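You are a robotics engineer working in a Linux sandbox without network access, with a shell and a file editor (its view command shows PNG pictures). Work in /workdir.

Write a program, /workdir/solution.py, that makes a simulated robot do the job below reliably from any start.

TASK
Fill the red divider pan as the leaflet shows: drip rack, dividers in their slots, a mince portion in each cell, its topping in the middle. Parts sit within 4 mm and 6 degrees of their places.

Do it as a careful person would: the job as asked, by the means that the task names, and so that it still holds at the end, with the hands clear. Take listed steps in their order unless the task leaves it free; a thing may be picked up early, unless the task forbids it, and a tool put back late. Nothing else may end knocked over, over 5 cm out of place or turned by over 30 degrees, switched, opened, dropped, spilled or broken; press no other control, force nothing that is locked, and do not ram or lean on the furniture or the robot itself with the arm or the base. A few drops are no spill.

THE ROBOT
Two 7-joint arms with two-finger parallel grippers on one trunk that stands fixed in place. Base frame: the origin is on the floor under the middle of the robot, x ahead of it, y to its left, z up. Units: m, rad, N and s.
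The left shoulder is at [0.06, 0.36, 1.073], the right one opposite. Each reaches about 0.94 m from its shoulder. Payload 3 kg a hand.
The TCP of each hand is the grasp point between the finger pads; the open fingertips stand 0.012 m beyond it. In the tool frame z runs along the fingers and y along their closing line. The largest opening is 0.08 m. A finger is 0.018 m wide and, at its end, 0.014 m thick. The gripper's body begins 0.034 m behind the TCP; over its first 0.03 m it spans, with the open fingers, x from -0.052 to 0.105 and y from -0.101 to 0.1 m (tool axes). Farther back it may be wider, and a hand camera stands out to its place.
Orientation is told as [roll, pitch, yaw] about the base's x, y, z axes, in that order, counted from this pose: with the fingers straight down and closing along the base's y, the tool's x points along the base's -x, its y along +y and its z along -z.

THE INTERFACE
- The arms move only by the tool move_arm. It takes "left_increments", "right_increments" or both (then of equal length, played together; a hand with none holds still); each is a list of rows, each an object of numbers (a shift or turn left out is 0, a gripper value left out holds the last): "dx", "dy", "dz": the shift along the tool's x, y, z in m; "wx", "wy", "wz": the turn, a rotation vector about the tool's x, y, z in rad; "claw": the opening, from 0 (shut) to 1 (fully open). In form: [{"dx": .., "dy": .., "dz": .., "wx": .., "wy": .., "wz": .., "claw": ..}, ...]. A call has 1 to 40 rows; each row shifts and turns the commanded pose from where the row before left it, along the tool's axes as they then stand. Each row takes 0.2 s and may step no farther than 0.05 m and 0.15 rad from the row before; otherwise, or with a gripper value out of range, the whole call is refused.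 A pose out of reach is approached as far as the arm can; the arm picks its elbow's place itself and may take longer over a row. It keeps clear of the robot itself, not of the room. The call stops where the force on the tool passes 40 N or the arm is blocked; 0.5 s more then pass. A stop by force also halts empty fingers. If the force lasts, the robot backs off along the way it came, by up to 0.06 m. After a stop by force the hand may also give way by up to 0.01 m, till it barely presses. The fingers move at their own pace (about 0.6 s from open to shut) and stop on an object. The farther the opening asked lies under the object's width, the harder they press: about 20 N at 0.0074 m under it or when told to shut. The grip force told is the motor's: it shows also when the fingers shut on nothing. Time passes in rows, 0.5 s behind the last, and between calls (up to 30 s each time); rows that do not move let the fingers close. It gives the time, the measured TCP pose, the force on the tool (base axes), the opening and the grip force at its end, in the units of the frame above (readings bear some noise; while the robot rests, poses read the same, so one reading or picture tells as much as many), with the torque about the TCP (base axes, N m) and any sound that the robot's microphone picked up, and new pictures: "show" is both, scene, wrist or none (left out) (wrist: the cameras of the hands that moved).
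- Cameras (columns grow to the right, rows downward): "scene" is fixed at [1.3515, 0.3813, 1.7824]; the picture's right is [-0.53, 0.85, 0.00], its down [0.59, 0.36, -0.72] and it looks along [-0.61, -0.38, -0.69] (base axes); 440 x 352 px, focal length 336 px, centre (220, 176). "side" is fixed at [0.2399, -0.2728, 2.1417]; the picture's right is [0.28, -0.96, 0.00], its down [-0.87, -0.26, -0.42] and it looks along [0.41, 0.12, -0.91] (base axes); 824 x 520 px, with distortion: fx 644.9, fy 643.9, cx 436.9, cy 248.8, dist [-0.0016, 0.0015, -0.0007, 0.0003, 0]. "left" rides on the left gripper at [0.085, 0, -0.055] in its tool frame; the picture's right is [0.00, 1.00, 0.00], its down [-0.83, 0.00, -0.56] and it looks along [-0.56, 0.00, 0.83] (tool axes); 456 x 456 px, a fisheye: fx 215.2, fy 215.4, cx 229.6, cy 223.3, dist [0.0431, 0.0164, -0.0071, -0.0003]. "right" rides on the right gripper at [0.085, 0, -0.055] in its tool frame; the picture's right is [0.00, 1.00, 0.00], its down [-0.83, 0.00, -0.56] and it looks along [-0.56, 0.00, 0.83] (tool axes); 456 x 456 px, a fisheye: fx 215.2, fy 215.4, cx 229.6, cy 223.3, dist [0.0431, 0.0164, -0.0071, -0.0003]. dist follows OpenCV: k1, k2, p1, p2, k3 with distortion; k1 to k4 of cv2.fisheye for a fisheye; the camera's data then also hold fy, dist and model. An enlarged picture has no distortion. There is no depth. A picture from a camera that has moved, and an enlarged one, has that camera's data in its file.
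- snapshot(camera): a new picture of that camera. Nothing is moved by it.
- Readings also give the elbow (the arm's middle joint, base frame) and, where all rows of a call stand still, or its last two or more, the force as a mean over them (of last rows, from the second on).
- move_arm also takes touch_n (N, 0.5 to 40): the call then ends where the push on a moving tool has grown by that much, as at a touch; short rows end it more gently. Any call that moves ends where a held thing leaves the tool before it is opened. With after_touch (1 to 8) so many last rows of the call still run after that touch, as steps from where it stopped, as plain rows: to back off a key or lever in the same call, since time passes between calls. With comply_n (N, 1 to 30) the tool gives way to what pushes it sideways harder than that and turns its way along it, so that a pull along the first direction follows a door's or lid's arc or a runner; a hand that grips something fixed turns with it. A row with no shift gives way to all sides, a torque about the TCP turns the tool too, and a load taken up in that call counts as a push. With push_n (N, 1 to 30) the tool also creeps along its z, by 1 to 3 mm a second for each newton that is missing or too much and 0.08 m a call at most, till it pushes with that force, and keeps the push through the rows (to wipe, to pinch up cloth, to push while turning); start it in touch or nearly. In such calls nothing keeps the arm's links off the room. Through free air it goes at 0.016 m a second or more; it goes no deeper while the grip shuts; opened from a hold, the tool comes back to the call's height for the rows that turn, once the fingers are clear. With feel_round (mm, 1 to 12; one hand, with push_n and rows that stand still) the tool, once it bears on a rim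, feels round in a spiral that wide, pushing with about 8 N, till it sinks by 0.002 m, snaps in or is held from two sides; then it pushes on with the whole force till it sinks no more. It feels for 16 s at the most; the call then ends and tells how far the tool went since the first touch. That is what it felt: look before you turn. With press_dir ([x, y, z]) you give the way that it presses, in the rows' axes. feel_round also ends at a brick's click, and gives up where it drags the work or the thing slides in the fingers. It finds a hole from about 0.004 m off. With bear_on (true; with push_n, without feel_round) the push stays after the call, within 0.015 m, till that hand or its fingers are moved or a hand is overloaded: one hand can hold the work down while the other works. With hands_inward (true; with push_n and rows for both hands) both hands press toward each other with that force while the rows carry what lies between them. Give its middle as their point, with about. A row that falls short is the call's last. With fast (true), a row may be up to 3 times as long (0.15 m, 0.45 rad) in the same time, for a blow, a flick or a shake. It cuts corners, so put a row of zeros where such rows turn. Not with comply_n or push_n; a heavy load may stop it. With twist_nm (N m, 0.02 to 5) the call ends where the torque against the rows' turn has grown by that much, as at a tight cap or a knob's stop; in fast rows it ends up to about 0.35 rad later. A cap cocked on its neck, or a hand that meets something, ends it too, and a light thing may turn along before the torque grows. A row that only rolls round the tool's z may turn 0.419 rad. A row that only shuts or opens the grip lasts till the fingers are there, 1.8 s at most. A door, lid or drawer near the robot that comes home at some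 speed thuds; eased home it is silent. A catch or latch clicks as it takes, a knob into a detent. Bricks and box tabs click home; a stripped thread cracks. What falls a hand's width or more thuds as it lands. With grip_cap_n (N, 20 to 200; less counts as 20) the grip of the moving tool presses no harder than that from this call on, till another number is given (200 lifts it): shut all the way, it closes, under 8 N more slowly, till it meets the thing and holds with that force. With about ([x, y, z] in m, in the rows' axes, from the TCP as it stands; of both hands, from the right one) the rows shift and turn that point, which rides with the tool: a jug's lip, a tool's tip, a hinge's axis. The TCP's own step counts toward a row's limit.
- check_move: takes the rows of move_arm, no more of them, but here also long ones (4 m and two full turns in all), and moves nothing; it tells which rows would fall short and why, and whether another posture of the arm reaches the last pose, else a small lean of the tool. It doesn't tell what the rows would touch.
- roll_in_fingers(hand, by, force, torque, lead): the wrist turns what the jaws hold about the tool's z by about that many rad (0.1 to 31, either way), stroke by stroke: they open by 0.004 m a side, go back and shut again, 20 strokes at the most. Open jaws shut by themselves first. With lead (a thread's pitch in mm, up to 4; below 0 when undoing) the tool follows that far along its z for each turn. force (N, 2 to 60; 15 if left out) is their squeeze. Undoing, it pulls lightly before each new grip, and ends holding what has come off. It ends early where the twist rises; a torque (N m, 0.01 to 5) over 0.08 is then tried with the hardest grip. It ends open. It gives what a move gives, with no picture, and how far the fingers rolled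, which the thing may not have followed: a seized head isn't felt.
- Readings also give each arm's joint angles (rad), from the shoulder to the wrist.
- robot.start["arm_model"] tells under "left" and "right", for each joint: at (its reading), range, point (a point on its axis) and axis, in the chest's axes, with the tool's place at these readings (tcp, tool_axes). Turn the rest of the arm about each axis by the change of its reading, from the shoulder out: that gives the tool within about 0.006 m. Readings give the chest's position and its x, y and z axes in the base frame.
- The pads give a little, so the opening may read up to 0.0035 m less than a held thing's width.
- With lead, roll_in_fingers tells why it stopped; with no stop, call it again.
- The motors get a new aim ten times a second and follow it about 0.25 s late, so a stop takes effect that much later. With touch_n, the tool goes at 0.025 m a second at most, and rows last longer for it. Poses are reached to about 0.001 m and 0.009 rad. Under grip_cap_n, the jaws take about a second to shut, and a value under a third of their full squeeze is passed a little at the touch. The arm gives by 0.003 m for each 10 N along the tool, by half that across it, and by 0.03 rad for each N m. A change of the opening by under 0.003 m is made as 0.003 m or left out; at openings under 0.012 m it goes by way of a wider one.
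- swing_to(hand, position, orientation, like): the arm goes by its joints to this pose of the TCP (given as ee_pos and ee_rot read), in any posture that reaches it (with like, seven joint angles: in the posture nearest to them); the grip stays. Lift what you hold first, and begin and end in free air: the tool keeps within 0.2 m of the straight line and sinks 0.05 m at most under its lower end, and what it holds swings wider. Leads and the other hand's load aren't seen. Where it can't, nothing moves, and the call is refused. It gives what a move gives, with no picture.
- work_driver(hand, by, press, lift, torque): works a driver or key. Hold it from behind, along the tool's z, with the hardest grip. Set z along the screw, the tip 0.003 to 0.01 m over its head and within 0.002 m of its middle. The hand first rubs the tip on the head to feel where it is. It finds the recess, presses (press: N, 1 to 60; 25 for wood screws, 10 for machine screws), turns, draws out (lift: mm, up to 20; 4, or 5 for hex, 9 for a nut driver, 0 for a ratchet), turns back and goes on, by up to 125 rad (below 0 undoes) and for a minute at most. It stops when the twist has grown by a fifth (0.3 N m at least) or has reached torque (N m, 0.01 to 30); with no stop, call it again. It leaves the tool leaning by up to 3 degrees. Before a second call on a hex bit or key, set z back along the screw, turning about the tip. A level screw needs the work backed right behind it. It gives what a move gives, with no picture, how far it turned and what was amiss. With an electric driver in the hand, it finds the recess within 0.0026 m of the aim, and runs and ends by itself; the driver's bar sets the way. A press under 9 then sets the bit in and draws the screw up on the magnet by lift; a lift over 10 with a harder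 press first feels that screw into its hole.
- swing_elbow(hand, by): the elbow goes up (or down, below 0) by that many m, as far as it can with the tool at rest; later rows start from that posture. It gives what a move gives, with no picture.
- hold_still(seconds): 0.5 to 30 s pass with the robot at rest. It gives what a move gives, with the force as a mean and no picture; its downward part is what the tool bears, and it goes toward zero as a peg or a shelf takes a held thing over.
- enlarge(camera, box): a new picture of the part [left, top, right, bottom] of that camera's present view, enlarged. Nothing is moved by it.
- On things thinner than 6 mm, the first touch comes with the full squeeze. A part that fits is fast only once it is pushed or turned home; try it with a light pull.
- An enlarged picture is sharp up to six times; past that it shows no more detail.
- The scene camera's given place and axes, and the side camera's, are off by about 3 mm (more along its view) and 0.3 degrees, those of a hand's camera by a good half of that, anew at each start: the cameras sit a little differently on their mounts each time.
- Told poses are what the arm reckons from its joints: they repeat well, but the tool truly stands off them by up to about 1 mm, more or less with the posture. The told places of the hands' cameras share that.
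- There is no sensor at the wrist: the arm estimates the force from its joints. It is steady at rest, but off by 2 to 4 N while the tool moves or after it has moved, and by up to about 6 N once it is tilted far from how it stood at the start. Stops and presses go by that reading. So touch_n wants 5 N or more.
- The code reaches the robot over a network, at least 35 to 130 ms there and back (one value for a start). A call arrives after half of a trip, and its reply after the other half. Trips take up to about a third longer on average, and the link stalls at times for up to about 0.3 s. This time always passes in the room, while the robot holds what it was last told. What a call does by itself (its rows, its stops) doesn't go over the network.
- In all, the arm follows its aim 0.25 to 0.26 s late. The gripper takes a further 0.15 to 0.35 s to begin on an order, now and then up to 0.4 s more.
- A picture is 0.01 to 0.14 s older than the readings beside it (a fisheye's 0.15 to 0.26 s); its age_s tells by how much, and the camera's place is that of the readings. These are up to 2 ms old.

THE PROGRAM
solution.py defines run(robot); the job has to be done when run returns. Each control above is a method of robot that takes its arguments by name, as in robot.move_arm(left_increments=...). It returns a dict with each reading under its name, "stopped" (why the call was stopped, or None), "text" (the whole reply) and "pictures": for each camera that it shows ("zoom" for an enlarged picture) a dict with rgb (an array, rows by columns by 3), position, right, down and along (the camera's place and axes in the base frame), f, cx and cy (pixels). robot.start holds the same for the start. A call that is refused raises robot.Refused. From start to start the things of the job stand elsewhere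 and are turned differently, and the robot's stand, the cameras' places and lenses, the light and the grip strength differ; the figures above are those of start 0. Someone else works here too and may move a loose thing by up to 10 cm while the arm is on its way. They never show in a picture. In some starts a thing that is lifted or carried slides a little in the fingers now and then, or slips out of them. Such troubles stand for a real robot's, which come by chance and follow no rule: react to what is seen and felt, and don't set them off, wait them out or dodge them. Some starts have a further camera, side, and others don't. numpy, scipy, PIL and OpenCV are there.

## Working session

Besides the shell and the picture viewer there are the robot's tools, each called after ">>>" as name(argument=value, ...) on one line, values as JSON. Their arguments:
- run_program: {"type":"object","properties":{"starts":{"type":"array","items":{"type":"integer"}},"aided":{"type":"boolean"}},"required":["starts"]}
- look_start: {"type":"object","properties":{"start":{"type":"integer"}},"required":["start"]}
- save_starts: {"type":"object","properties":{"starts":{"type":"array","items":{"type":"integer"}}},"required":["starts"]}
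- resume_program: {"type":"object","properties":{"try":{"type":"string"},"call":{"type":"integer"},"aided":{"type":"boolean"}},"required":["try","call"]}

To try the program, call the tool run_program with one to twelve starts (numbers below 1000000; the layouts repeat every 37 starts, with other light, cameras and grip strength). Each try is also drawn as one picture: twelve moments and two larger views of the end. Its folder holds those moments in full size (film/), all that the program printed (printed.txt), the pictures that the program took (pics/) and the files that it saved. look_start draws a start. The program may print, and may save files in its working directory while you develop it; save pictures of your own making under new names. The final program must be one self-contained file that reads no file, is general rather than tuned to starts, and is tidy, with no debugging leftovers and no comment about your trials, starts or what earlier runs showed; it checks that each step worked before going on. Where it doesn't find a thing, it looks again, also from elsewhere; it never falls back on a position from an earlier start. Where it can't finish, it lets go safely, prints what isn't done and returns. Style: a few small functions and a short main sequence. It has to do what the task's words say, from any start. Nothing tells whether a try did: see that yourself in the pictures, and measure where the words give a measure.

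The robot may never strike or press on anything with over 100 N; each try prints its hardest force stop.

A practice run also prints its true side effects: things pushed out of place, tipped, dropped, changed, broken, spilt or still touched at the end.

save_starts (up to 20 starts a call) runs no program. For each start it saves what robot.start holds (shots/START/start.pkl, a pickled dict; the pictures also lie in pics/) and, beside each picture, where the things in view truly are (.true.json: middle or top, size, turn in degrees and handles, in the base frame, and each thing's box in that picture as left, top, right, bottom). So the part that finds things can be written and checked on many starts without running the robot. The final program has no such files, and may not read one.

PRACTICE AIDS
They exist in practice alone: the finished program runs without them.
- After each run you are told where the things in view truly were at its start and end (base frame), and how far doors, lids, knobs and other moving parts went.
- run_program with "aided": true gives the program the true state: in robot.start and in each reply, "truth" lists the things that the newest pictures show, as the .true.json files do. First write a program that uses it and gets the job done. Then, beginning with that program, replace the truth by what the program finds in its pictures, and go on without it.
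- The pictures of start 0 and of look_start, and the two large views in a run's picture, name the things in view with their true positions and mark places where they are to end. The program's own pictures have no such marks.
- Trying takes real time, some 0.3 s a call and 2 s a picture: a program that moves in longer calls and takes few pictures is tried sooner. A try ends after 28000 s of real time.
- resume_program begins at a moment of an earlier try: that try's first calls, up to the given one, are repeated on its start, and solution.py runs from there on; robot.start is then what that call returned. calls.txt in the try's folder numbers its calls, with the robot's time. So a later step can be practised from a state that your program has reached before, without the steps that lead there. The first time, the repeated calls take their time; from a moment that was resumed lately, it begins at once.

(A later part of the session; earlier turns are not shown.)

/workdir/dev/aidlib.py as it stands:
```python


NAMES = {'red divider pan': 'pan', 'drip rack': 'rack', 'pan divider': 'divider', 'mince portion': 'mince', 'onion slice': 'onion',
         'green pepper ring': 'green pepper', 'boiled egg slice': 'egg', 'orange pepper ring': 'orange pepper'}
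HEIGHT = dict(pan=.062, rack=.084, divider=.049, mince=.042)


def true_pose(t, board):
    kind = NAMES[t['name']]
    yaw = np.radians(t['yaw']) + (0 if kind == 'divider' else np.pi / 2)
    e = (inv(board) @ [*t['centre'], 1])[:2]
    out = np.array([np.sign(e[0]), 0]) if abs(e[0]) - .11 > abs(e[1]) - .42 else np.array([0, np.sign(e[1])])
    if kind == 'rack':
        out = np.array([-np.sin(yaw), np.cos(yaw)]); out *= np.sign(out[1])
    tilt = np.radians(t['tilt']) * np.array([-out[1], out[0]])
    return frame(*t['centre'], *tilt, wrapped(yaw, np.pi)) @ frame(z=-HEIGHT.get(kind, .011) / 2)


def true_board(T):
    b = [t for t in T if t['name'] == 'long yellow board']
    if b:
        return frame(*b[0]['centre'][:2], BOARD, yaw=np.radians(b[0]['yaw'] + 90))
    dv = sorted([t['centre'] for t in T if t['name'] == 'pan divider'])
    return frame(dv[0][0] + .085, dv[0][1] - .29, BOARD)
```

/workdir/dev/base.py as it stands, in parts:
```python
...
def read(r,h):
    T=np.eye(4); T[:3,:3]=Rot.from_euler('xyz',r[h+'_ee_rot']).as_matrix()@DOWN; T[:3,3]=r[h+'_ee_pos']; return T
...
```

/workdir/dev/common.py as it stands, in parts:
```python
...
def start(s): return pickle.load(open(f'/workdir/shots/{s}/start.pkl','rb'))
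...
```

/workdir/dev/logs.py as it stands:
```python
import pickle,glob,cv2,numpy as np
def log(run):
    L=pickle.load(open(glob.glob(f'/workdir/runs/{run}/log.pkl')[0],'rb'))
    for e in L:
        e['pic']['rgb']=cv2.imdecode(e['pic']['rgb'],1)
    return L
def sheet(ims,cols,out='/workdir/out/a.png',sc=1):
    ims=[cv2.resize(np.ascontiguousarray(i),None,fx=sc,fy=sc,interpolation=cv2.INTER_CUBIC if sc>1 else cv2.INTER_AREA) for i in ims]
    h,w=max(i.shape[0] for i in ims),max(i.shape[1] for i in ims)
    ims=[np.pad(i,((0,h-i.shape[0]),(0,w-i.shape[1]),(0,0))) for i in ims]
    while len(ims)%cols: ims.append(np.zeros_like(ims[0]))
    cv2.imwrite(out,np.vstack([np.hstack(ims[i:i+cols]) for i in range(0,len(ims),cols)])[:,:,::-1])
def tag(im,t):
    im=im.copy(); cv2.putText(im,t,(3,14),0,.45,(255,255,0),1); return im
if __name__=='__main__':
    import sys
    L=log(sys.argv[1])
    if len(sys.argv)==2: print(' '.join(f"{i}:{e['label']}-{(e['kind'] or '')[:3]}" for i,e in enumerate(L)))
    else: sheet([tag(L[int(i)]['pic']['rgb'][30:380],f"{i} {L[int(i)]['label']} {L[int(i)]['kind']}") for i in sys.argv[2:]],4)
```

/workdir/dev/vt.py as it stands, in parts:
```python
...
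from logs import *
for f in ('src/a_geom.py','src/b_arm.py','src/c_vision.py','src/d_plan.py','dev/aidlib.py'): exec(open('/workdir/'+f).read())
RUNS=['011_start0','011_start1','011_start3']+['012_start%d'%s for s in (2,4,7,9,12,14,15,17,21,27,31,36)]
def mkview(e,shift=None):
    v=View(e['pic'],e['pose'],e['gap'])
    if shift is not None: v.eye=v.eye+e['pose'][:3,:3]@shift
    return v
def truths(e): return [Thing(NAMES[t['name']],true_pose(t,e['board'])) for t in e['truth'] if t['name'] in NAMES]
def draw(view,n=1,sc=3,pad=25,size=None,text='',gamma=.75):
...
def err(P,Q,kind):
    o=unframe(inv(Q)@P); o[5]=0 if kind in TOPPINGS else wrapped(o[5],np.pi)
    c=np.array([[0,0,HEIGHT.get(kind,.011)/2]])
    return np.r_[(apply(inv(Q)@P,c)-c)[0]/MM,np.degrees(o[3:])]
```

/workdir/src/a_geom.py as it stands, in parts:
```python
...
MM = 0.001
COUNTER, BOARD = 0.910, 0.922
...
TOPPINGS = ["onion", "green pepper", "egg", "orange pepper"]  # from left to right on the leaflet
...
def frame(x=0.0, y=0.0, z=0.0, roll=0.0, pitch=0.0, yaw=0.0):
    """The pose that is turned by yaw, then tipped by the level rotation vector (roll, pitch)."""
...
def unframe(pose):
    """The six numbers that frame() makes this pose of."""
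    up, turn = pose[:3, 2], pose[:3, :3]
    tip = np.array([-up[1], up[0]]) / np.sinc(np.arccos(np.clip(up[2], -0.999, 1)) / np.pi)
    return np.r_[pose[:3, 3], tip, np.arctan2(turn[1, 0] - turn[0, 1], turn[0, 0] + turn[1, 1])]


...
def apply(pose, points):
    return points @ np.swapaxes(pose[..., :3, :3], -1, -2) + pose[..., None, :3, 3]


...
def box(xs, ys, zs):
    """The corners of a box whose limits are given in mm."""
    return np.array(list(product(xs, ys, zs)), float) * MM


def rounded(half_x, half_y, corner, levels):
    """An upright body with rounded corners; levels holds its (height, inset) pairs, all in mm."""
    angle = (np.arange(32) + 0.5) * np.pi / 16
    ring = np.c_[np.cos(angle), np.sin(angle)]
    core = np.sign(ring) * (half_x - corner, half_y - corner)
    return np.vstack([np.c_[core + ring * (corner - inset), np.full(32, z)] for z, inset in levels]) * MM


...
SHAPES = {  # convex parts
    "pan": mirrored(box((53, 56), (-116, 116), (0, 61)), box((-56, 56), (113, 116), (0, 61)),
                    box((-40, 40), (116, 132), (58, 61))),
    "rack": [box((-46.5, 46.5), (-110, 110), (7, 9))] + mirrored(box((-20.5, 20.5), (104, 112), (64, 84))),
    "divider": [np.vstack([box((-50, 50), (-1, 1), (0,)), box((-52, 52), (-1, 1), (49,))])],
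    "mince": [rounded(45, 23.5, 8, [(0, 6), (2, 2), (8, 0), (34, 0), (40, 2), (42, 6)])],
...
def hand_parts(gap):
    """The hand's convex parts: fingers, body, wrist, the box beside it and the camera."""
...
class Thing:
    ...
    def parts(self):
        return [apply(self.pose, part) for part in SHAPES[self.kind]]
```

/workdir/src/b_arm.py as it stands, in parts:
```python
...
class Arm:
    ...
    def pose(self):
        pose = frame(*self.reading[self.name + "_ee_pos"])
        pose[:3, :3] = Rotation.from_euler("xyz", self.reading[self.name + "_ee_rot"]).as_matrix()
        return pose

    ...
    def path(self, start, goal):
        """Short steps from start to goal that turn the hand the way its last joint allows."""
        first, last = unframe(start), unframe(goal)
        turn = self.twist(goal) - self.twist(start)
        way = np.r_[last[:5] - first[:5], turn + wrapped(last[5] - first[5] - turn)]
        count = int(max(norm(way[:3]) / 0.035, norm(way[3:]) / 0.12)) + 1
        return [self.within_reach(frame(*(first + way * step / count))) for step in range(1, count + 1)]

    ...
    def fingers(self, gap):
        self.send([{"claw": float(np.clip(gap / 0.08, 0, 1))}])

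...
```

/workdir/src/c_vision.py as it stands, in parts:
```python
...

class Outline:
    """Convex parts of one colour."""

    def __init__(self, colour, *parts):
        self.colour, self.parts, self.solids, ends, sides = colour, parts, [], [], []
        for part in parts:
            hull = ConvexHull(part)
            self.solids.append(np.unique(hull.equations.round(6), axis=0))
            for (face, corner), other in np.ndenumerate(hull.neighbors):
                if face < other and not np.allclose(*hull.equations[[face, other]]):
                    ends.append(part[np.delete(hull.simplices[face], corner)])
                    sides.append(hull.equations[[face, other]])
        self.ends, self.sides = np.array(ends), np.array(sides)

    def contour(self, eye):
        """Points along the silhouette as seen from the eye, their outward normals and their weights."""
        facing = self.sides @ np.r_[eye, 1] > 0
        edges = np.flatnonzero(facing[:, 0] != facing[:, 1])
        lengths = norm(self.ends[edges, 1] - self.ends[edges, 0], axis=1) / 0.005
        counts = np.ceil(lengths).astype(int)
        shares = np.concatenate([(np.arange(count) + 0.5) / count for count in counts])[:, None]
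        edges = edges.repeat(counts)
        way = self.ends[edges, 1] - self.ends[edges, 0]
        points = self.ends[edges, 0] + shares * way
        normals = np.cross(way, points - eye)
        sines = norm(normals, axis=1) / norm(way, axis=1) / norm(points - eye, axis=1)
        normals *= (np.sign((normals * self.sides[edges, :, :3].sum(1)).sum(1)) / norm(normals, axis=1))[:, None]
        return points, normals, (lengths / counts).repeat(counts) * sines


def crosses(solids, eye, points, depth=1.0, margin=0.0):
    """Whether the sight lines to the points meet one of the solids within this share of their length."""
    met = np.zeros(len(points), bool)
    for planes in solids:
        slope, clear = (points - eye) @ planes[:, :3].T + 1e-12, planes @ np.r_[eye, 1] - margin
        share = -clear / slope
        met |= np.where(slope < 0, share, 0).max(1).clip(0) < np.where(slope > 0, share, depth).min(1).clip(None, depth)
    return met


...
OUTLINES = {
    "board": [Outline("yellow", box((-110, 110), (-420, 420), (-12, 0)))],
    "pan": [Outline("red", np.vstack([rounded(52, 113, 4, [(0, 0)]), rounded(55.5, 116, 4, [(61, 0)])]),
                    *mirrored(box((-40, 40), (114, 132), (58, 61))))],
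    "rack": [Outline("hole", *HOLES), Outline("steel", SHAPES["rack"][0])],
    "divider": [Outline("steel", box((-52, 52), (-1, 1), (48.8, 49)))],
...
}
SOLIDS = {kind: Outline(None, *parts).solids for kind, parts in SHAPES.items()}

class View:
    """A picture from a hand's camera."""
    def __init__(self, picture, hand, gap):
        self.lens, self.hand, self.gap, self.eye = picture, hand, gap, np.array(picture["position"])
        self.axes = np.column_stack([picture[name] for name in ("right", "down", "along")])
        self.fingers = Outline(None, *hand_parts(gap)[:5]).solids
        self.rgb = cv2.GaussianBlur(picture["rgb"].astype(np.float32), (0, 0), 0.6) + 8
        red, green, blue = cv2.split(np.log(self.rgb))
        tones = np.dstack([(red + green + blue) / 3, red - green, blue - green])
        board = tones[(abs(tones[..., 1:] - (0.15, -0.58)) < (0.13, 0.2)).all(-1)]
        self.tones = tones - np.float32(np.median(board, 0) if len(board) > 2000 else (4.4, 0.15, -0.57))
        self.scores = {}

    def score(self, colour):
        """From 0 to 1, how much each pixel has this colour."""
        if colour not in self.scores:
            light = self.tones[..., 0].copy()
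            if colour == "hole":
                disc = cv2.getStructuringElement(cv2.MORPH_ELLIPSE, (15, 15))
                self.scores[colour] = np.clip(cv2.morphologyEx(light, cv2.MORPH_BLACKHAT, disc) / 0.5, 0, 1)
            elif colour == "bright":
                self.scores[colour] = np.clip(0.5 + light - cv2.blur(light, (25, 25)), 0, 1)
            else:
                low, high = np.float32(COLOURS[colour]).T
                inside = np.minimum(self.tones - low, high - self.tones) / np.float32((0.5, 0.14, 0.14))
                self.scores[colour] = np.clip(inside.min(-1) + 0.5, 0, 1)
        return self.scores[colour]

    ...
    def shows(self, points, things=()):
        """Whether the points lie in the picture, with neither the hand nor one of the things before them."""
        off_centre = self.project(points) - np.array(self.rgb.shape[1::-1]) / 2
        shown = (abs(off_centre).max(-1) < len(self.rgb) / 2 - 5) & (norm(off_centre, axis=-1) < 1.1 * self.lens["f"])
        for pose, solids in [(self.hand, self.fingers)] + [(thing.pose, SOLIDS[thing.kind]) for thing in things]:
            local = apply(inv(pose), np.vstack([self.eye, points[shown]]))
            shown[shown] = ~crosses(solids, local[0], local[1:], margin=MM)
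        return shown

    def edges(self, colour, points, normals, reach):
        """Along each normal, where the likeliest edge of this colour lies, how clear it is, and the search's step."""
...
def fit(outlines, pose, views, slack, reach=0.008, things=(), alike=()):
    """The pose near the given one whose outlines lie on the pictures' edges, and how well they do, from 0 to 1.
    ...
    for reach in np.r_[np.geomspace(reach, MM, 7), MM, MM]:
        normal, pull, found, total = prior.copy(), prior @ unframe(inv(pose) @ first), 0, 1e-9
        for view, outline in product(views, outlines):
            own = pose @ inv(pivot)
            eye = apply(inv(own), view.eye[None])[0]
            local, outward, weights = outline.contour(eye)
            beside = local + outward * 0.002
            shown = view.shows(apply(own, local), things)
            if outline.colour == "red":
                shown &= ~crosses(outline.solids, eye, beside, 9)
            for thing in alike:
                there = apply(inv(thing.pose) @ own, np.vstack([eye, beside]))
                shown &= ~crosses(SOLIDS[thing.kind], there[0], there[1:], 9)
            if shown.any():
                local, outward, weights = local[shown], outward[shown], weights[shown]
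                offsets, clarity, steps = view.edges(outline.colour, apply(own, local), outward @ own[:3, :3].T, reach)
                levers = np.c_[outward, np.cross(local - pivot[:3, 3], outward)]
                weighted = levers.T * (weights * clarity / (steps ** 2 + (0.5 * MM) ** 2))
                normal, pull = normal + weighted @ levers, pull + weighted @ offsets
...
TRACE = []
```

View /workdir/out/a.png

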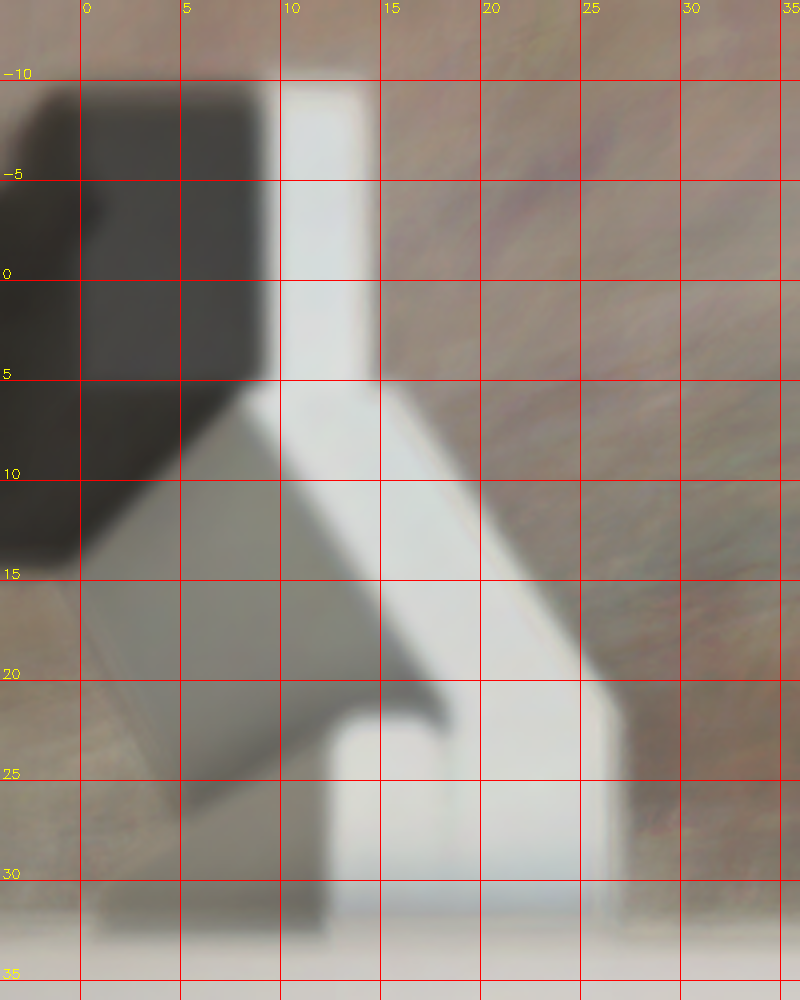

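```bash
cd /workdir && python - <<'E'
s=open('src/c_vision.py').read()
a=s.index('class Outline:'); b=s.index('    def contour(')
s=s[:a]+'''def solids(parts):
    """The bounding planes of convex parts."""
    planes = [np.unique(ConvexHull(part).equations.round(6), axis=0) for part in parts]
    return np.array([np.resize(own, (max(map(len, planes)), 4)) for own in planes], np.float32)


class Outline:
    """Convex parts of one colour."""

    def __init__(self, colour, *parts):
        self.colour, self.parts, self.solids, ends, sides = colour, parts, solids(parts), [], []
        for hull in map(ConvexHull, parts):
            for (face, corner), other in np.ndenumerate(hull.neighbors):
                if face < other and not np.allclose(*hull.equations[[face, other]]):
                    ends.append(hull.points[np.delete(hull.simplices[face], corner)])
                    sides.append(hull.equations[[face, other]])
        self.ends, self.sides = np.array(ends), np.array(sides)

'''+s[b:]
s=s.replace('''        return points, normals, (lengths / counts).repeat(counts) * sines
''','''        outer = ~crosses(self.solids, eye, points + normals * MM, 9)
        return points[outer], normals[outer], ((lengths / counts).repeat(counts) * sines)[outer]
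''')
a=s.index('def crosses('); b=s.index('HOLES =')
s=s[:a]+'''def crosses(planes, eye, points, depth=1.0, margin=0.0):
    """Whether the sight lines to the points meet one of the solids within this share of their length."""
    slope = planes[..., :3] @ np.float32(points - eye).T + 1e-12
    share = np.float32(margin - planes @ np.r_[eye, 1])[..., None] / slope
    enter, leave = np.where(slope < 0, share, 0).max(1), np.where(slope > 0, share, depth).min(1)
    return (np.maximum(enter, 0) < np.minimum(leave, depth)).any(0)


'''+s[b:]
s=s.replace('SOLIDS = {kind: Outline(None, *parts).solids for kind, parts in SHAPES.items()}','''SOLIDS = {kind: solids(parts) for kind, parts in SHAPES.items()}
FINGER = [box((-9, -8.9), (49.3, 54.4), (-10, 8)), box((-9, -8.9), (52.4, 67), (21.7, 40)),
          np.vstack([box((-9, -8.9), (48, 55.8), (5.3,)), box((-9, -8.9), (59, 67), (22,))])]
FINGERS = [Outline("bright", *FINGER, *(part * (1, -1, 1) for part in FINGER))]  # white faces of the open fingers''')
s=s.replace("Outline(None, *hand_parts(gap)[:5]).solids","solids(hand_parts(gap)[:5])")
s=s.replace('''            if outline.colour == "red":
                shown &= ~crosses(outline.solids, eye, beside, 9)
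''','')
s=s.replace("for pose, solids in [(self.hand","for pose, planes in [(self.hand").replace("~crosses(solids, local[0]","~crosses(planes, local[0]")
open('src/c_vision.py','w').write(s)
E
cat >> dev/vt.py <<'E'
import common
def startview(s,arm):
    st=common.start(s); P=frame(*st[arm+'_ee_pos']); P[:3,:3]=Rotation.from_euler('xyz',st[arm+'_ee_rot']).as_matrix()
    return View(st['pictures'][arm],P,st[arm+'_finger_gap'])
def calib(v):
    keep=v.fingers; v.fingers=v.fingers[4:]
    P,q=fit(FINGERS,v.hand,[v],(2,2,2,.01,.01,.01),.003); v.fingers=keep
    return -(inv(v.hand)@P)[:3,3],q
E
cat > /tmp/t1.py <<'E'
exec(open('/workdir/dev/vt.py').read())
acc=[];M=[];S=[]
for r in RUNS:
    L=log(r); out=[]
    for arm in ('left','right'):
        vs=[startview(int(r[9:]),arm)]+[mkview(e) for e in L if e['arm']==arm and e['gap']>.0797][:6]
        R=[]
        for v in vs:
            TRACE.clear(); d,q=calib(v); R.append(np.r_[d/MM,q])
            t=TRACE[-1]; acc+= [(tuple((abs(l[1:])/MM).round(0)),o/MM) for l,o,c in zip(t[5],t[3],t[4]) if c>.1]
        R=np.array(R); M.append(R.mean(0)); S.append(R.std(0))
        if S[-1][1]>.12 or S[-1][:3].max()>.4: print(r,arm,R[:,:3].T.round(1).tolist())
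print(np.mean(M,0),np.std(M,0),np.mean(S,0),np.max(S,0))
A=np.array([np.r_[d/MM,q] for s in range(40) for arm in ('left','right') for d,q in [calib(startview(s,arm))]]); print(A.mean(0),A.std(0),A.min(0),A.max(0))
import collections; D=collections.defaultdict(list)
for k,o in acc: D[k].append(o)
print([(int(k[0]),int(k[1]),round(float(np.median(v)),2)) for k,v in sorted(D.items()) if len(v)>60])
E
python /tmp/t1.py
```

```text
011_start0 right [[-0.6, -0.7, -0.7, -0.4, -1.1, -0.6, -0.7], [-0.4, -0.6, -0.5, -0.5, -0.7, -0.7, -0.3], [-0.2, -0.6, -0.2, 0.1, -0.4, -0.2, -0.3]]
012_start2 left [[-0.3, -0.3, -0.6, -0.4, -0.4], [-1.1, -1.0, -0.7, -1.3, -1.0], [0.3, 0.4, 0.3, 0.0, 0.6]]
012_start4 left [[-0.2, -0.1, -0.0, -0.0, 0.1], [-1.6, -1.8, -1.6, -1.9, -1.6], [-2.9, -2.9, -3.3, -3.0, -3.0]]
012_start4 right [[1.2, 1.2, 1.4, 1.0, 1.2], [0.0, -0.2, 0.2, 0.0, 0.3], [1.6, 1.5, 1.7, 1.6, 1.8]]
012_start9 left [[-1.7, -1.4, -1.9, -1.6, -1.6, -2.1, -1.8], [1.6, 1.2, 1.3, 1.4, 1.7, 1.3, 1.3], [1.3, 1.2, 1.4, 1.4, 1.3, 1.1, 1.2]]
012_start9 right [[-2.1, -1.8, -2.0, -1.7, -1.9, -1.9, -2.0], [-0.1, 0.0, -0.4, 0.1, 0.1, -0.2, 0.2], [1.7, 1.9, 1.7, 2.0, 2.2, 2.3, 2.1]]
012_start12 right [[3.0, 3.0, 3.1, 2.8, 2.8, 2.7, 2.7], [0.5, 0.8, 0.9, 1.1, 0.8, 0.9, 0.9], [2.2, 2.0, 2.0, 1.9, 1.8, 2.1, 2.1]]
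012_start15 left [[2.4, 2.3, 2.3, 2.2, 2.3, 2.1, 2.0], [-0.2, -0.1, -0.4, -0.2, -0.2, -0.2, -0.5], [-1.5, -1.4, -1.9, -1.5, -1.5, -1.5, -1.4]]
012_start15 right [[-0.9, -0.7, -0.9, -1.0, -1.1, -0.9, -1.1], [-1.0, -1.0, -1.0, -0.9, -1.1, -0.7, -0.7], [-0.8, -0.8, -1.0, -0.8, -0.8, -0.6, -0.8]]
012_start17 left [[1.8, 1.8, 1.5, 1.7, 1.9, 1.8, 1.9], [0.3, 0.4, 0.3, 0.7, 0.2, 0.4, 0.5], [-1.2, -1.0, -1.4, -1.2, -1.4, -1.3, -1.3]]
012_start17 right [[-0.9, -1.0, 0.3, 0.3, -0.5, -0.6, -0.7], [0.6, 0.9, 0.4, 0.3, 0.7, 0.4, 0.7], [-2.7, -2.8, -3.2, -3.5, -2.8, -2.7, -2.8]]
012_start21 left [[1.1, 0.9, 0.9, 0.8, 0.5, 0.7], [-0.4, -0.2, -0.2, -0.2, 0.0, -0.1], [-2.0, -2.0, -1.9, -1.8, -1.9, -2.2]]
012_start21 right [[2.0, 1.9, 2.1, 2.0, 2.0], [0.7, 1.0, 0.8, 1.0, 0.7], [-2.4, -2.5, -2.6, -2.4, -2.5]]
012_start27 right [[2.3, 2.3, 1.8], [0.4, 0.7, 0.7], [-0.7, -0.8, -0.4]]
012_start31 right [[-0.2, -0.0, -0.1, -0.3, -0.2, 0.1], [1.2, 1.0, 0.7, 1.0, 0.7, 1.1], [-0.7, -0.4, -0.5, -0.5, -0.5, -0.4]]
012_start36 left [[0.4, 0.5, 0.4, 0.6, 0.5], [0.4, -0.2, 0.0, -0.2, 0.2], [-1.4, -1.6, -1.5, -1.7, -1.3]]
[ 0.13  0.08 -0.43  0.82] [1.51 0.9  1.81 0.06] [0.14 0.13 0.13 0.03] [0.46 0.24 0.29 0.17]
[-0.06  0.07 -0.14  0.79] [1.61 1.13 1.67 0.1 ] [-3.01 -2.17 -3.57  0.6 ] [3.1  2.82 3.41 0.92]
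[(48, 5, -0.28), (49, 1, -0.11), (49, 3, -0.09), (49, 6, 0.81), (49, 7, 0.0), (49, 8, -0.05), (49, 10, -0.36), (51, 8, 0.73), (51, 10, 0.08), (52, 12, -0.02), (52, 22, -0.98), (52, 24, -0.2), (53, 10, 0.01), (54, 1, 0.02), (54, 3, -0.01), (54, 8, -0.03), (55, 16, -0.03), (55, 22, -0.03), (57, 7, -0.02), (58, 20, -0.03), (59, 10, 0.01), (61, 14, 0.01), (64, 17, 0.03), (66, 20, 0.07), (67, 22, 0.18), (67, 24, -0.22)]
```

```bash
cd /workdir && cat >> dev/vt.py <<'E'
def load(r):
    L=log(r); sh={}
    for arm in ('left','right'):
        vs=[startview(int(r[9:]),arm)]+[mkview(e) for e in L if e['arm']==arm and e['label']=='survey'][:2]
        sh[arm]=np.median([calib(v)[0] for v in vs],0)
    for e in L: e['shift']=sh[e['arm']]
    return L
def V(e): return mkview(e,e['shift'])
def nearest(e,kind,P=None):
    c=[t for t in truths(e) if t.kind==kind]
    return min(c,key=lambda t:0 if P is None else norm(t.pose[:3,3]-P[:3,3])) if c else None
E
cat > /tmp/t1.py <<'E'
exec(open('/workdir/dev/vt.py').read())
import collections; D=collections.defaultdict(list); E_=collections.defaultdict(list); ims=[]
for r in RUNS:
    L=load(r)
    for e in L[:22]:
        if e['label'] in('after',) or e['label'].startswith('held'):
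            t=nearest(e,'pan')
            if t is None: continue
            v=V(e); TRACE.clear(); oth=[o for o in truths(e) if o.kind!='pan' and (o.kind!='rack' or e['label']!='after' or 1)]
            P,q=fit(OUTLINES['pan'],t.pose,[v],(5,5,1,.2,.2,3),.003,things=oth)
            E_[e['label'][:4]+e['kind']].append(np.r_[err(P,t.pose,'pan'),q])
            tr=TRACE[0]; l=abs(tr[5])/MM
            for p,o,c in zip(l,tr[3],tr[4]):
                if c>.15: D[('bottom' if p[2]<1 else 'top' if p[2]>60.9 else 'tablow' if abs(p[2]-58)<.1 else 'corner', 'long' if p[1]<108 else 'tabend' if p[1]>131.9 else 'tabside' if p[1]>116.1 else 'short' if p[0]<48 else 'c')].append(o/MM)
            if r in('012_start2','012_start27','012_start36') and e['label']=='held0.07' and (e['kind']=='rack' or e is L[9]): ims.append(draw(v,sc=1.9,text=r))
for k,v in sorted(D.items()): print(k,len(v),np.percentile(v,[25,50,75]))
for k,v in E_.items(): v=np.array(v); print(k,len(v),v.mean(0),v.std(0),abs(v).max(0))
sheet(ims,2)
E
python /tmp/t1.py
```

```text
('bottom', 'c') 129 [-0.42  0.53  1.09]
('bottom', 'long') 2160 [-1.67 -0.54  0.69]
('corner', 'c') 2768 [-0.46  0.78  1.67]
('corner', 'tabend') 220 [-1.88 -1.08 -0.53]
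('tablow', 'tabside') 814 [-1.27 -0.54  0.05]
('top', 'c') 4298 [-1.78 -0.93 -0.36]
('top', 'long') 4889 [-1.51 -0.65  0.01]
('top', 'short') 688 [-1.17 -0.5   0.09]
('top', 'tabend') 2503 [-0.82 -0.29  0.31]
('top', 'tabside') 628 [-1.16 -0.62 -0.09]
heldrack 37 [ 0.44 -0.07 -0.46  0.    0.02 -0.2   0.6 ] [1.79 0.77 0.5  0.06 0.06 0.66 0.12] [3.92 2.09 1.32 0.15 0.13 1.73 0.88]
afterack 16 [ 0.02 -0.02 -0.38  0.    0.03  0.03  0.71] [1.11 0.92 0.77 0.09 0.06 0.41 0.08] [2.26 2.09 1.77 0.18 0.11 0.86 0.92]
helddivider 90 [-0.16 -0.03 -0.63  0.01  0.02 -0.14  0.61] [0.96 1.06 0.61 0.11 0.06 0.49 0.09] [2.91 3.33 2.21 0.32 0.2  1.36 0.81]
aftedivider 38 [-0.04  0.08 -0.51  0.02  0.   -0.16  0.58] [0.89 1.19 0.59 0.07 0.06 0.48 0.05] [2.38 3.33 1.65 0.22 0.16 1.23 0.68]
```

View /workdir/out/a.png

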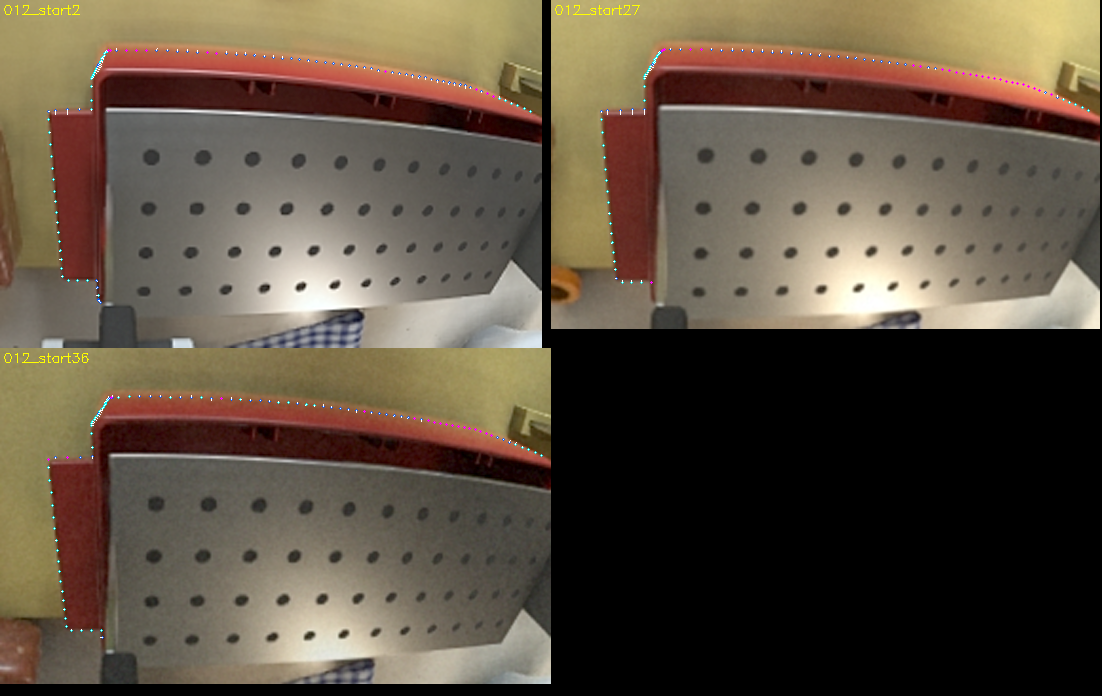

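```bash
cd /workdir && cat > /tmp/t1.py <<'E'
exec(open('/workdir/dev/vt.py').read())
import collections
# straight model edges: sample strongest colour edge near each, regress offset on (lateral shift, height shift)
def seg(a,b,n,out): 
    P=np.linspace(a,b,n)*MM; return P,np.tile(out,(n,1)).astype(float),np.tile((np.array(b)-a)/norm(np.array(b)-a),(n,1))
G={'outer long':('red',(55.3,-105,60.5),(55.3,105,60.5),(1,0,0)),'outer short':('red',(42,115.7,60.5),(51,115.7,60.5),(0,1,0)),
 'tab end':('red',(-36,131.7,60),(36,131.7,60),(0,1,0)),'tab side':('red',(39.7,119,60),(39.7,130,60),(1,0,0)),
 'inner long':('shade',(53,-105,60.5),(53,105,60.5),(1,0,0)),'inner short':('shade',(-48,113.5,60.5),(48,113.5,60.5),(0,1,0))}
D=collections.defaultdict(list)
for r in RUNS:
    L=load(r)
    for e in L[:40]:
        t=nearest(e,'pan')
        if t is None or e['label'] in('pre',): continue
        v=V(e); oth=[o for o in truths(e) if o.kind!='pan']; v.scores['shade']=1-v.score('bright')
        if norm(v.eye-t.pose[:3,3])>.42: continue
        for k,(col,a,b,out) in G.items():
            for sx in (1,-1):
                for sy in (1,-1):
                    P,N,Dr=seg(a,b,8,out); s=np.array([sx,sy,1]); P=apply(t.pose,P*s); N=N*s@t.pose[:3,:3].T; Dr=Dr*s@t.pose[:3,:3].T
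                    n=np.cross(Dr,P-v.eye); n/=norm(n,axis=1)[:,None]; n*=np.sign((n*N).sum(1))[:,None]
                    far=((P-v.eye)*N).sum(1)>0
                    m=v.shows(P,oth)
                    if not m.any(): continue
                    o,c,st=v.edges(col,P,n,.002)
                    for i in np.flatnonzero(m&(c>.12)): D[k,'far' if far[i] else 'near'].append((n[i]@N[i],n[i,2],o[i]/MM,c[i],st[i]/MM))
from scipy.optimize import least_squares
for k,v in sorted(D.items()):
    v=np.array(v); f=lambda p:(v[:,0]*p[0]+v[:,1]*p[1]-v[:,2])
    s=least_squares(f,[0,0],loss='cauchy',f_scale=.7); print(k,len(v),'lateral,height',s.x,'mad',np.median(abs(f(s.x))).round(2),'clar',v[:,3].mean().round(2),'med',np.median(v[:,2]).round(2))
print(L[5]['truth'][:2])
E
python /tmp/t1.py; python - <<'E'
import sys; sys.path.insert(0,'/workdir/dev')
from logs import *
ims=[]
for n in (2,5,6,8,14,18,22,23,28,29,33,35): ims.append(tag(cv2.resize(cv2.imread(f'/workdir/runs/005_start0/pics/{n:03d}_zoom.png')[:,:,::-1],(330,330)),str(n)))
sheet(ims,6)
E
```

```text
('inner long', 'far') 3608 lateral,height [1.34 0.73] mad 0.65 clar 0.38 med 1.36
('inner long', 'near') 5376 lateral,height [1.28 1.26] mad 0.7 clar 0.53 med 0.77
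('inner short', 'far') 5362 lateral,height [0.42 0.51] mad 0.74 clar 0.41 med 0.61
('inner short', 'near') 880 lateral,height [-0.5   0.98] mad 0.66 clar 0.44 med -0.76
('outer long', 'far') 4528 lateral,height [-0.01  0.02] mad 0.67 clar 0.54 med -0.02
('outer long', 'near') 2478 lateral,height [-0.6   0.23] mad 0.82 clar 0.37 med -0.54
('outer short', 'far') 8501 lateral,height [-0.17  0.06] mad 0.62 clar 0.64 med -0.07
('outer short', 'near') 562 lateral,height [-0.34  0.97] mad 0.91 clar 0.35 med -0.57
('tab end', 'far') 5068 lateral,height [-0.2   1.02] mad 0.61 clar 0.58 med 0.45
('tab end', 'near') 842 lateral,height [-0.17  0.4 ] mad 0.64 clar 0.46 med -0.28
('tab side', 'far') 2783 lateral,height [-0.38  0.93] mad 0.62 clar 0.57 med 0.36
('tab side', 'near') 4577 lateral,height [-0.62 -1.94] mad 0.68 clar 0.5 med 0.17
[{'name': 'red divider pan', 'centre': [0.69, 0.235, 0.953], 'size': [0.264, 0.112, 0.062], 'yaw': -90.0, 'tilt': 0, 'foot_top_z': [0.922, 0.984]}, {'name': 'drip rack', 'centre': [0.69, 0.236, 1.034], 'size': [0.224, 0.093, 0.084], 'yaw': -90.0, 'tilt': 0, 'foot_top_z': [0.992, 1.076]}]
```

View /workdir/out/a.png

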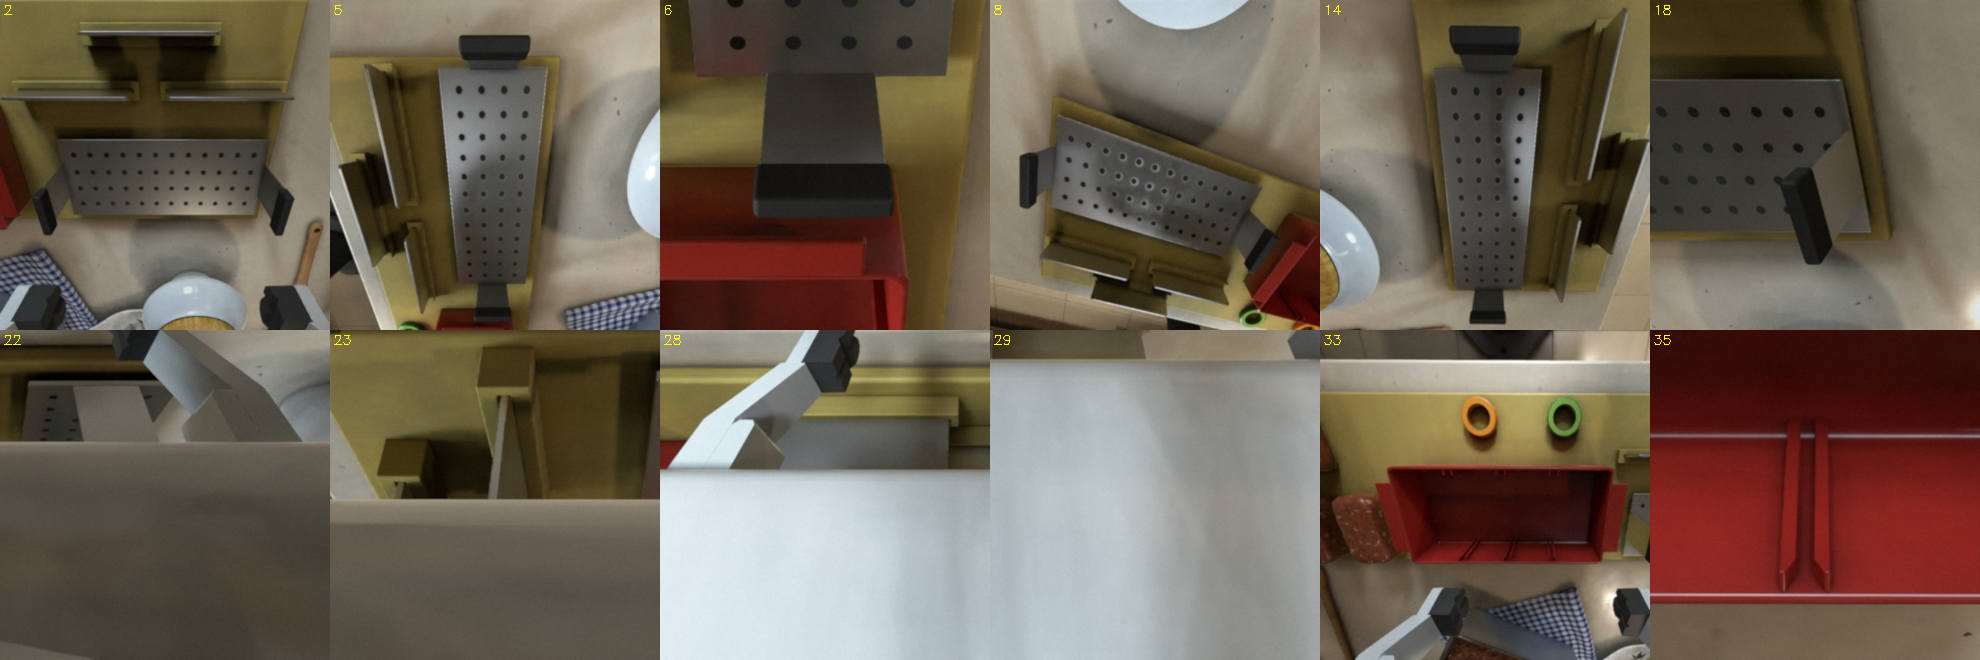

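```bash
cd /workdir && python - <<'E'
s=open('src/c_vision.py').read()
a=s.index('    "pan": [Outline('); b=s.index('    "rack": [Outline(')
s=s[:a]+'''    "pan": [Outline("red", rounded(55.3, 115.6, 4, [(58.5, 0), (60.5, 0)]), box((-39.4, 39.4), (-131.5, 131.5), (58, 61))),
            Outline("dark", box((-54.3, 54.3), (-113.8, 113.8), (61.4, 61.5)))],
'''+s[b:]
s=s.replace('''            elif colour == "bright":
                self.scores[colour] = np.clip(0.5 + light - cv2.blur(light, (25, 25)), 0, 1)
''','''            elif colour in ("bright", "dark"):
                contrast = light - cv2.blur(light, (25, 25))
                self.scores[colour] = np.clip(0.5 + (contrast if colour == "bright" else -contrast), 0, 1)
''')
open('src/c_vision.py','w').write(s)
E
cat > /tmp/t1.py <<'E'
exec(open('/workdir/dev/vt.py').read())
import collections; E_=collections.defaultdict(list); ims=[]; rng=np.random.default_rng(0); bad=[]
for r in RUNS:
    L=load(r)
    for i,e in enumerate(L):
        if e['label'] in('after',) or e['label'] in('held0.07','held0.068'):
            t=nearest(e,'pan')
            if t is None or norm(e['pose'][:2,3]-t.pose[:2,3])>.15: continue
            v=V(e); oth=[o for o in truths(e) if o.kind!='pan']
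            P0=t.pose@frame(*rng.normal(0,.002,2),yaw=rng.normal(0,.015))
            for nm,ol in (('both',OUTLINES['pan']),('red',OUTLINES['pan'][:1])):
                TRACE.clear(); P,q=fit(ol,P0,[v],(8,8,1,.2,.2,4),.006,things=oth)
                x=err(P,t.pose,'pan'); k=e['kind'] if e['kind'] not in TOPPINGS else 'top'
                E_[k,e['label'][:4],nm].append(np.r_[x[[0,1,2,5]],q])
                if nm=='both' and (abs(x[:2]).max()>3 or q<.3): bad.append((abs(x[:2]).max(),draw(v,2,size=400,text=f"{r} {i} {x[[0,1,2,5]].round(1)} {q:.2f}")))
                if k=='divider' and e['label'][:4]=='held':
                    d=nearest(e,'divider',e['pose']); c=apply(d.pose,np.array([[0,0,.0245]]))
                    E_['rel',nm].append([(apply(inv(P),apply(e['pose'],(apply(inv(e['pose']),c)*(1,0,1))))-apply(inv(t.pose),c))[0,1]/MM])
for k,v in sorted(E_.items()): v=np.array(v); print(k,len(v),v.mean(0),v.std(0),abs(v).max(0),v[:,-1].min().round(2))
bad.sort(key=lambda b:-b[0]); print(len(bad)); sheet([b[1] for b in bad[:8]],4)
E
python /tmp/t1.py
```

```text
('divider', 'afte', 'both') 45 [-0.05  0.16 -0.15 -0.03  0.72] [0.78 1.07 0.7  0.38 0.04] [1.63 2.78 1.66 0.75 0.79] 0.61
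('divider', 'afte', 'red') 45 [-1.19  0.07  0.09 -0.19  0.63] [2.17 1.15 0.92 0.94 0.08] [8.14 3.56 4.11 1.98 0.8 ] 0.44
('divider', 'held', 'both') 54 [-0.01  0.    0.01 -0.09  0.71] [0.76 0.91 0.66 0.39 0.04] [1.97 2.35 1.41 1.19 0.81] 0.59
('divider', 'held', 'red') 54 [-1.58 -0.01  0.46 -0.09  0.6 ] [2.8  1.1  1.11 0.97 0.08] [9.47 3.41 4.55 1.86 0.78] 0.45
('mince', 'afte', 'both') 52 [ 0.39  0.08 -0.63  0.    0.74] [1.18 1.24 0.7  0.35 0.09] [3.4  3.97 1.98 0.82 0.94] 0.49
('mince', 'afte', 'red') 52 [-0.01 -0.08 -0.55  0.02  0.7 ] [2.93 1.36 0.85 0.69 0.1 ] [10.5   6.35  2.6   1.8   0.94] 0.47
('mince', 'held', 'both') 72 [ 0.39  0.05 -0.24  0.04  0.73] [1.36 1.13 0.64 0.43 0.06] [4.26 2.77 2.13 1.04 0.93] 0.56
('mince', 'held', 'red') 72 [ 0.21 -0.03 -0.09 -0.06  0.64] [3.22 1.34 0.78 0.91 0.1 ] [10.24  3.57  2.44  2.33  0.9 ] 0.37
('rack', 'afte', 'both') 15 [ 0.01 -0.05 -0.22 -0.03  0.76] [0.92 0.78 0.52 0.5  0.04] [2.05 1.67 1.61 0.9  0.83] 0.67
('rack', 'afte', 'red') 15 [-0.68 -0.1   0.8  -0.23  0.73] [2.53 0.84 1.43 0.67 0.05] [4.84 1.71 4.24 1.18 0.84] 0.64
('rack', 'held', 'both') 18 [-0.21 -0.16 -0.53  0.07  0.71] [1.18 0.88 0.35 0.48 0.05] [2.51 2.02 1.37 1.11 0.8 ] 0.6
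('rack', 'held', 'red') 18 [-0.5  -0.29 -0.28 -0.45  0.61] [3.3  0.95 0.38 0.94 0.11] [6.31 2.08 0.77 2.73 0.75] 0.36
('rel', 'both') 54 [-0.14] [0.71] [1.77] -1.77
('rel', 'red') 54 [-0.13] [0.92] [3.21] -3.21
('top', 'afte', 'both') 52 [-0.56  0.15 -0.2  -0.05  0.86] [0.99 1.62 1.36 0.41 0.06] [2.59 4.57 3.24 1.   0.96] 0.72
('top', 'afte', 'red') 52 [-0.47  0.17 -0.04 -0.08  0.87] [1.22 1.65 1.17 0.48 0.08] [4.79 5.06 2.89 1.13 0.96] 0.6
('top', 'held', 'both') 57 [-0.4  -0.24  0.32 -0.1   0.86] [1.12 2.69 0.87 0.56 0.09] [ 2.75 14.79  3.01  1.3   0.97] 0.54
('top', 'held', 'red') 57 [-0.58  0.35  0.31 -0.07  0.83] [1.42 1.96 0.81 0.77 0.12] [5.37 8.21 2.15 2.2  0.95] 0.43
14
```

View /workdir/out/a.png

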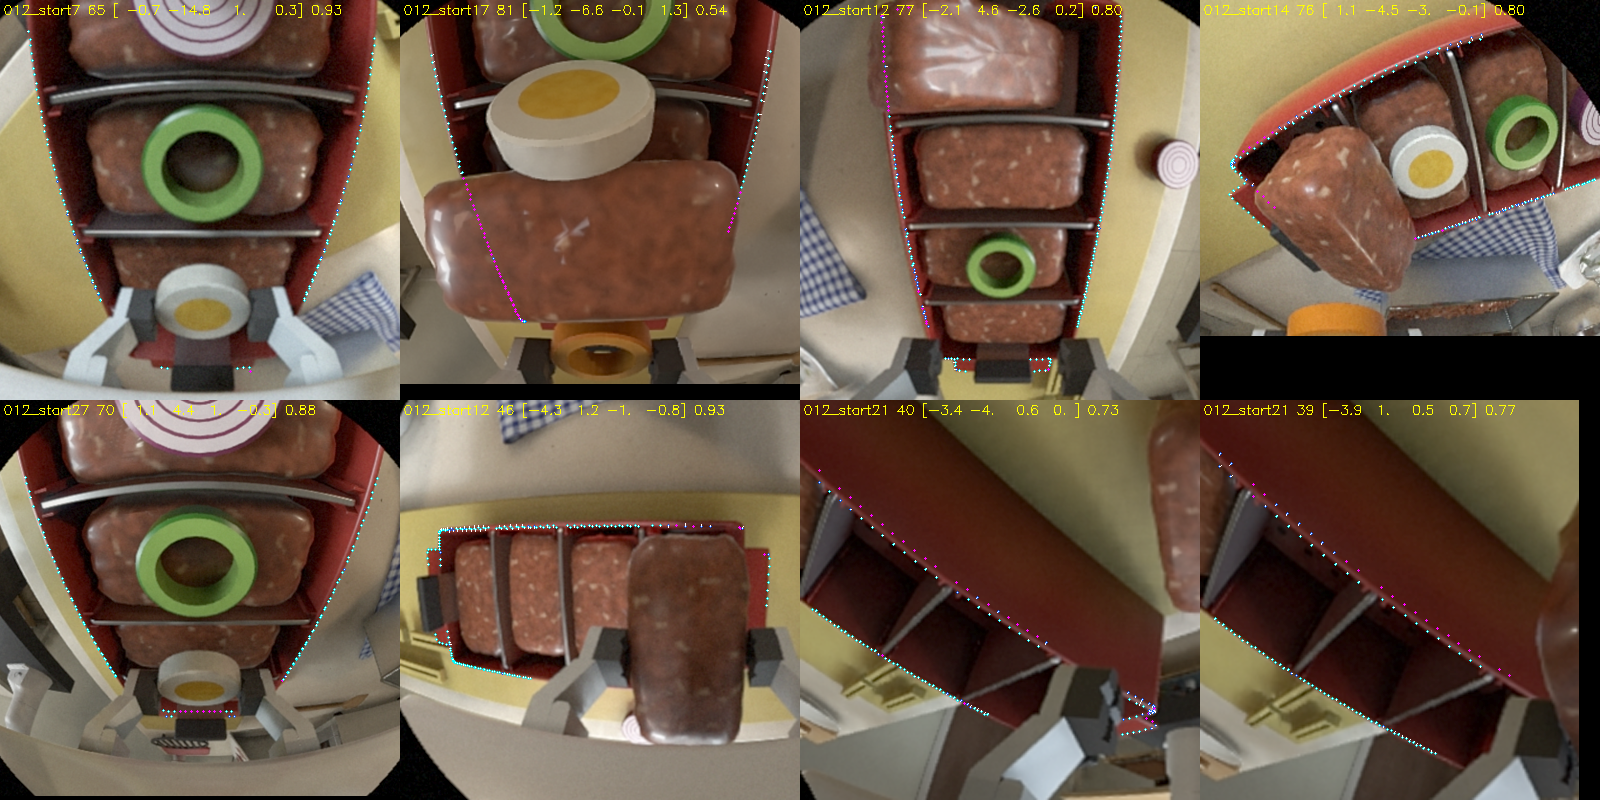

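```bash
cd /workdir && cat > /tmp/t2.py <<'E'
exec(open('/workdir/dev/vt.py').read())
import collections; E_=collections.defaultdict(list); rng=np.random.default_rng(0); bad=[]
kinds=sys.argv[1].split(',')
for r in RUNS:
    L=load(r); seen=set()
    for i,e in enumerate(L):
        if e['label']=='pre' and L[i-1]['label']=='hover' and (e['kind'] in kinds or 'top' in kinds and e['kind'] in TOPPINGS):
            k=e['kind']; t=nearest(e,k,e['guess'])
            if t is None or (k,tuple(t.pose[:3,3].round(3))) in seen: continue
            seen.add((k,tuple(t.pose[:3,3].round(3))))
            vs=[V(L[i-1]),V(e)]; oth=[Thing(a,b) for a,b in e['things'] if not(a==k and norm(b[:3,3]-e['guess'][:3,3])<1e-4)]
            x0=unframe(t.pose); tilt=np.degrees(norm(x0[3:5]))
            P0=frame(*(x0[:2]+rng.normal(0,.002,2)),BOARD if k!='divider' else x0[2],yaw=x0[5]+rng.normal(0,.04 if k=='mince' else .01))
            free={'rack':(8,8,5,3,3,4),'divider':(5,4,1,.5,.5,2),'mince':(8,8,6,10,10,10)}.get(k,(8,8,6,15,15,.01))
            kw=dict(things=oth,alike=[o for o in oth if o.kind==k=='mince'])
            P1,q1=fit(OUTLINES[k],P0,vs[:1],free,.006,**kw)
            TRACE.clear(); P,q=fit(OUTLINES[k],P1,vs,free,.004,**kw)
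            for nm,Q,qq in (('1',P1,q1),('2',P,q)):
                x=err(Q,t.pose,k); E_[k,'lean' if tilt>1 else 'flat',nm].append(np.r_[x,qq])
            b=max(abs(x[:3]).max()/2.5,abs(x[3:]).max()/5,.5/q)
            n=len(OUTLINES[k])
            bad.append((b,np.hstack([cv2.resize(draw(v,n,size=260,text=tx),(260,260)) for v,tx in zip(vs,(f"{r[4:]} {i} t{tilt:.0f} q{q:.2f}",f"{x.round().astype(int)}"))])))
for k,v in sorted(E_.items()): v=np.array(v); print(k,len(v),v.mean(0),v.std(0),abs(v).max(0)[:6],v[:,-1].min().round(2))
bad.sort(key=lambda b:-b[0]); sheet([b[1] for b in bad[:9]],3)
E
python /tmp/t2.py mince,rack,divider
```

```text
Traceback (most recent call last):
  File "/tmp/t2.py", line 20, in <module>
    b=max(abs(x[:3]).max()/2.5,abs(x[3:]).max()/5,.5/q)
                                                  ~~^~
ZeroDivisionError: float division by zero
```

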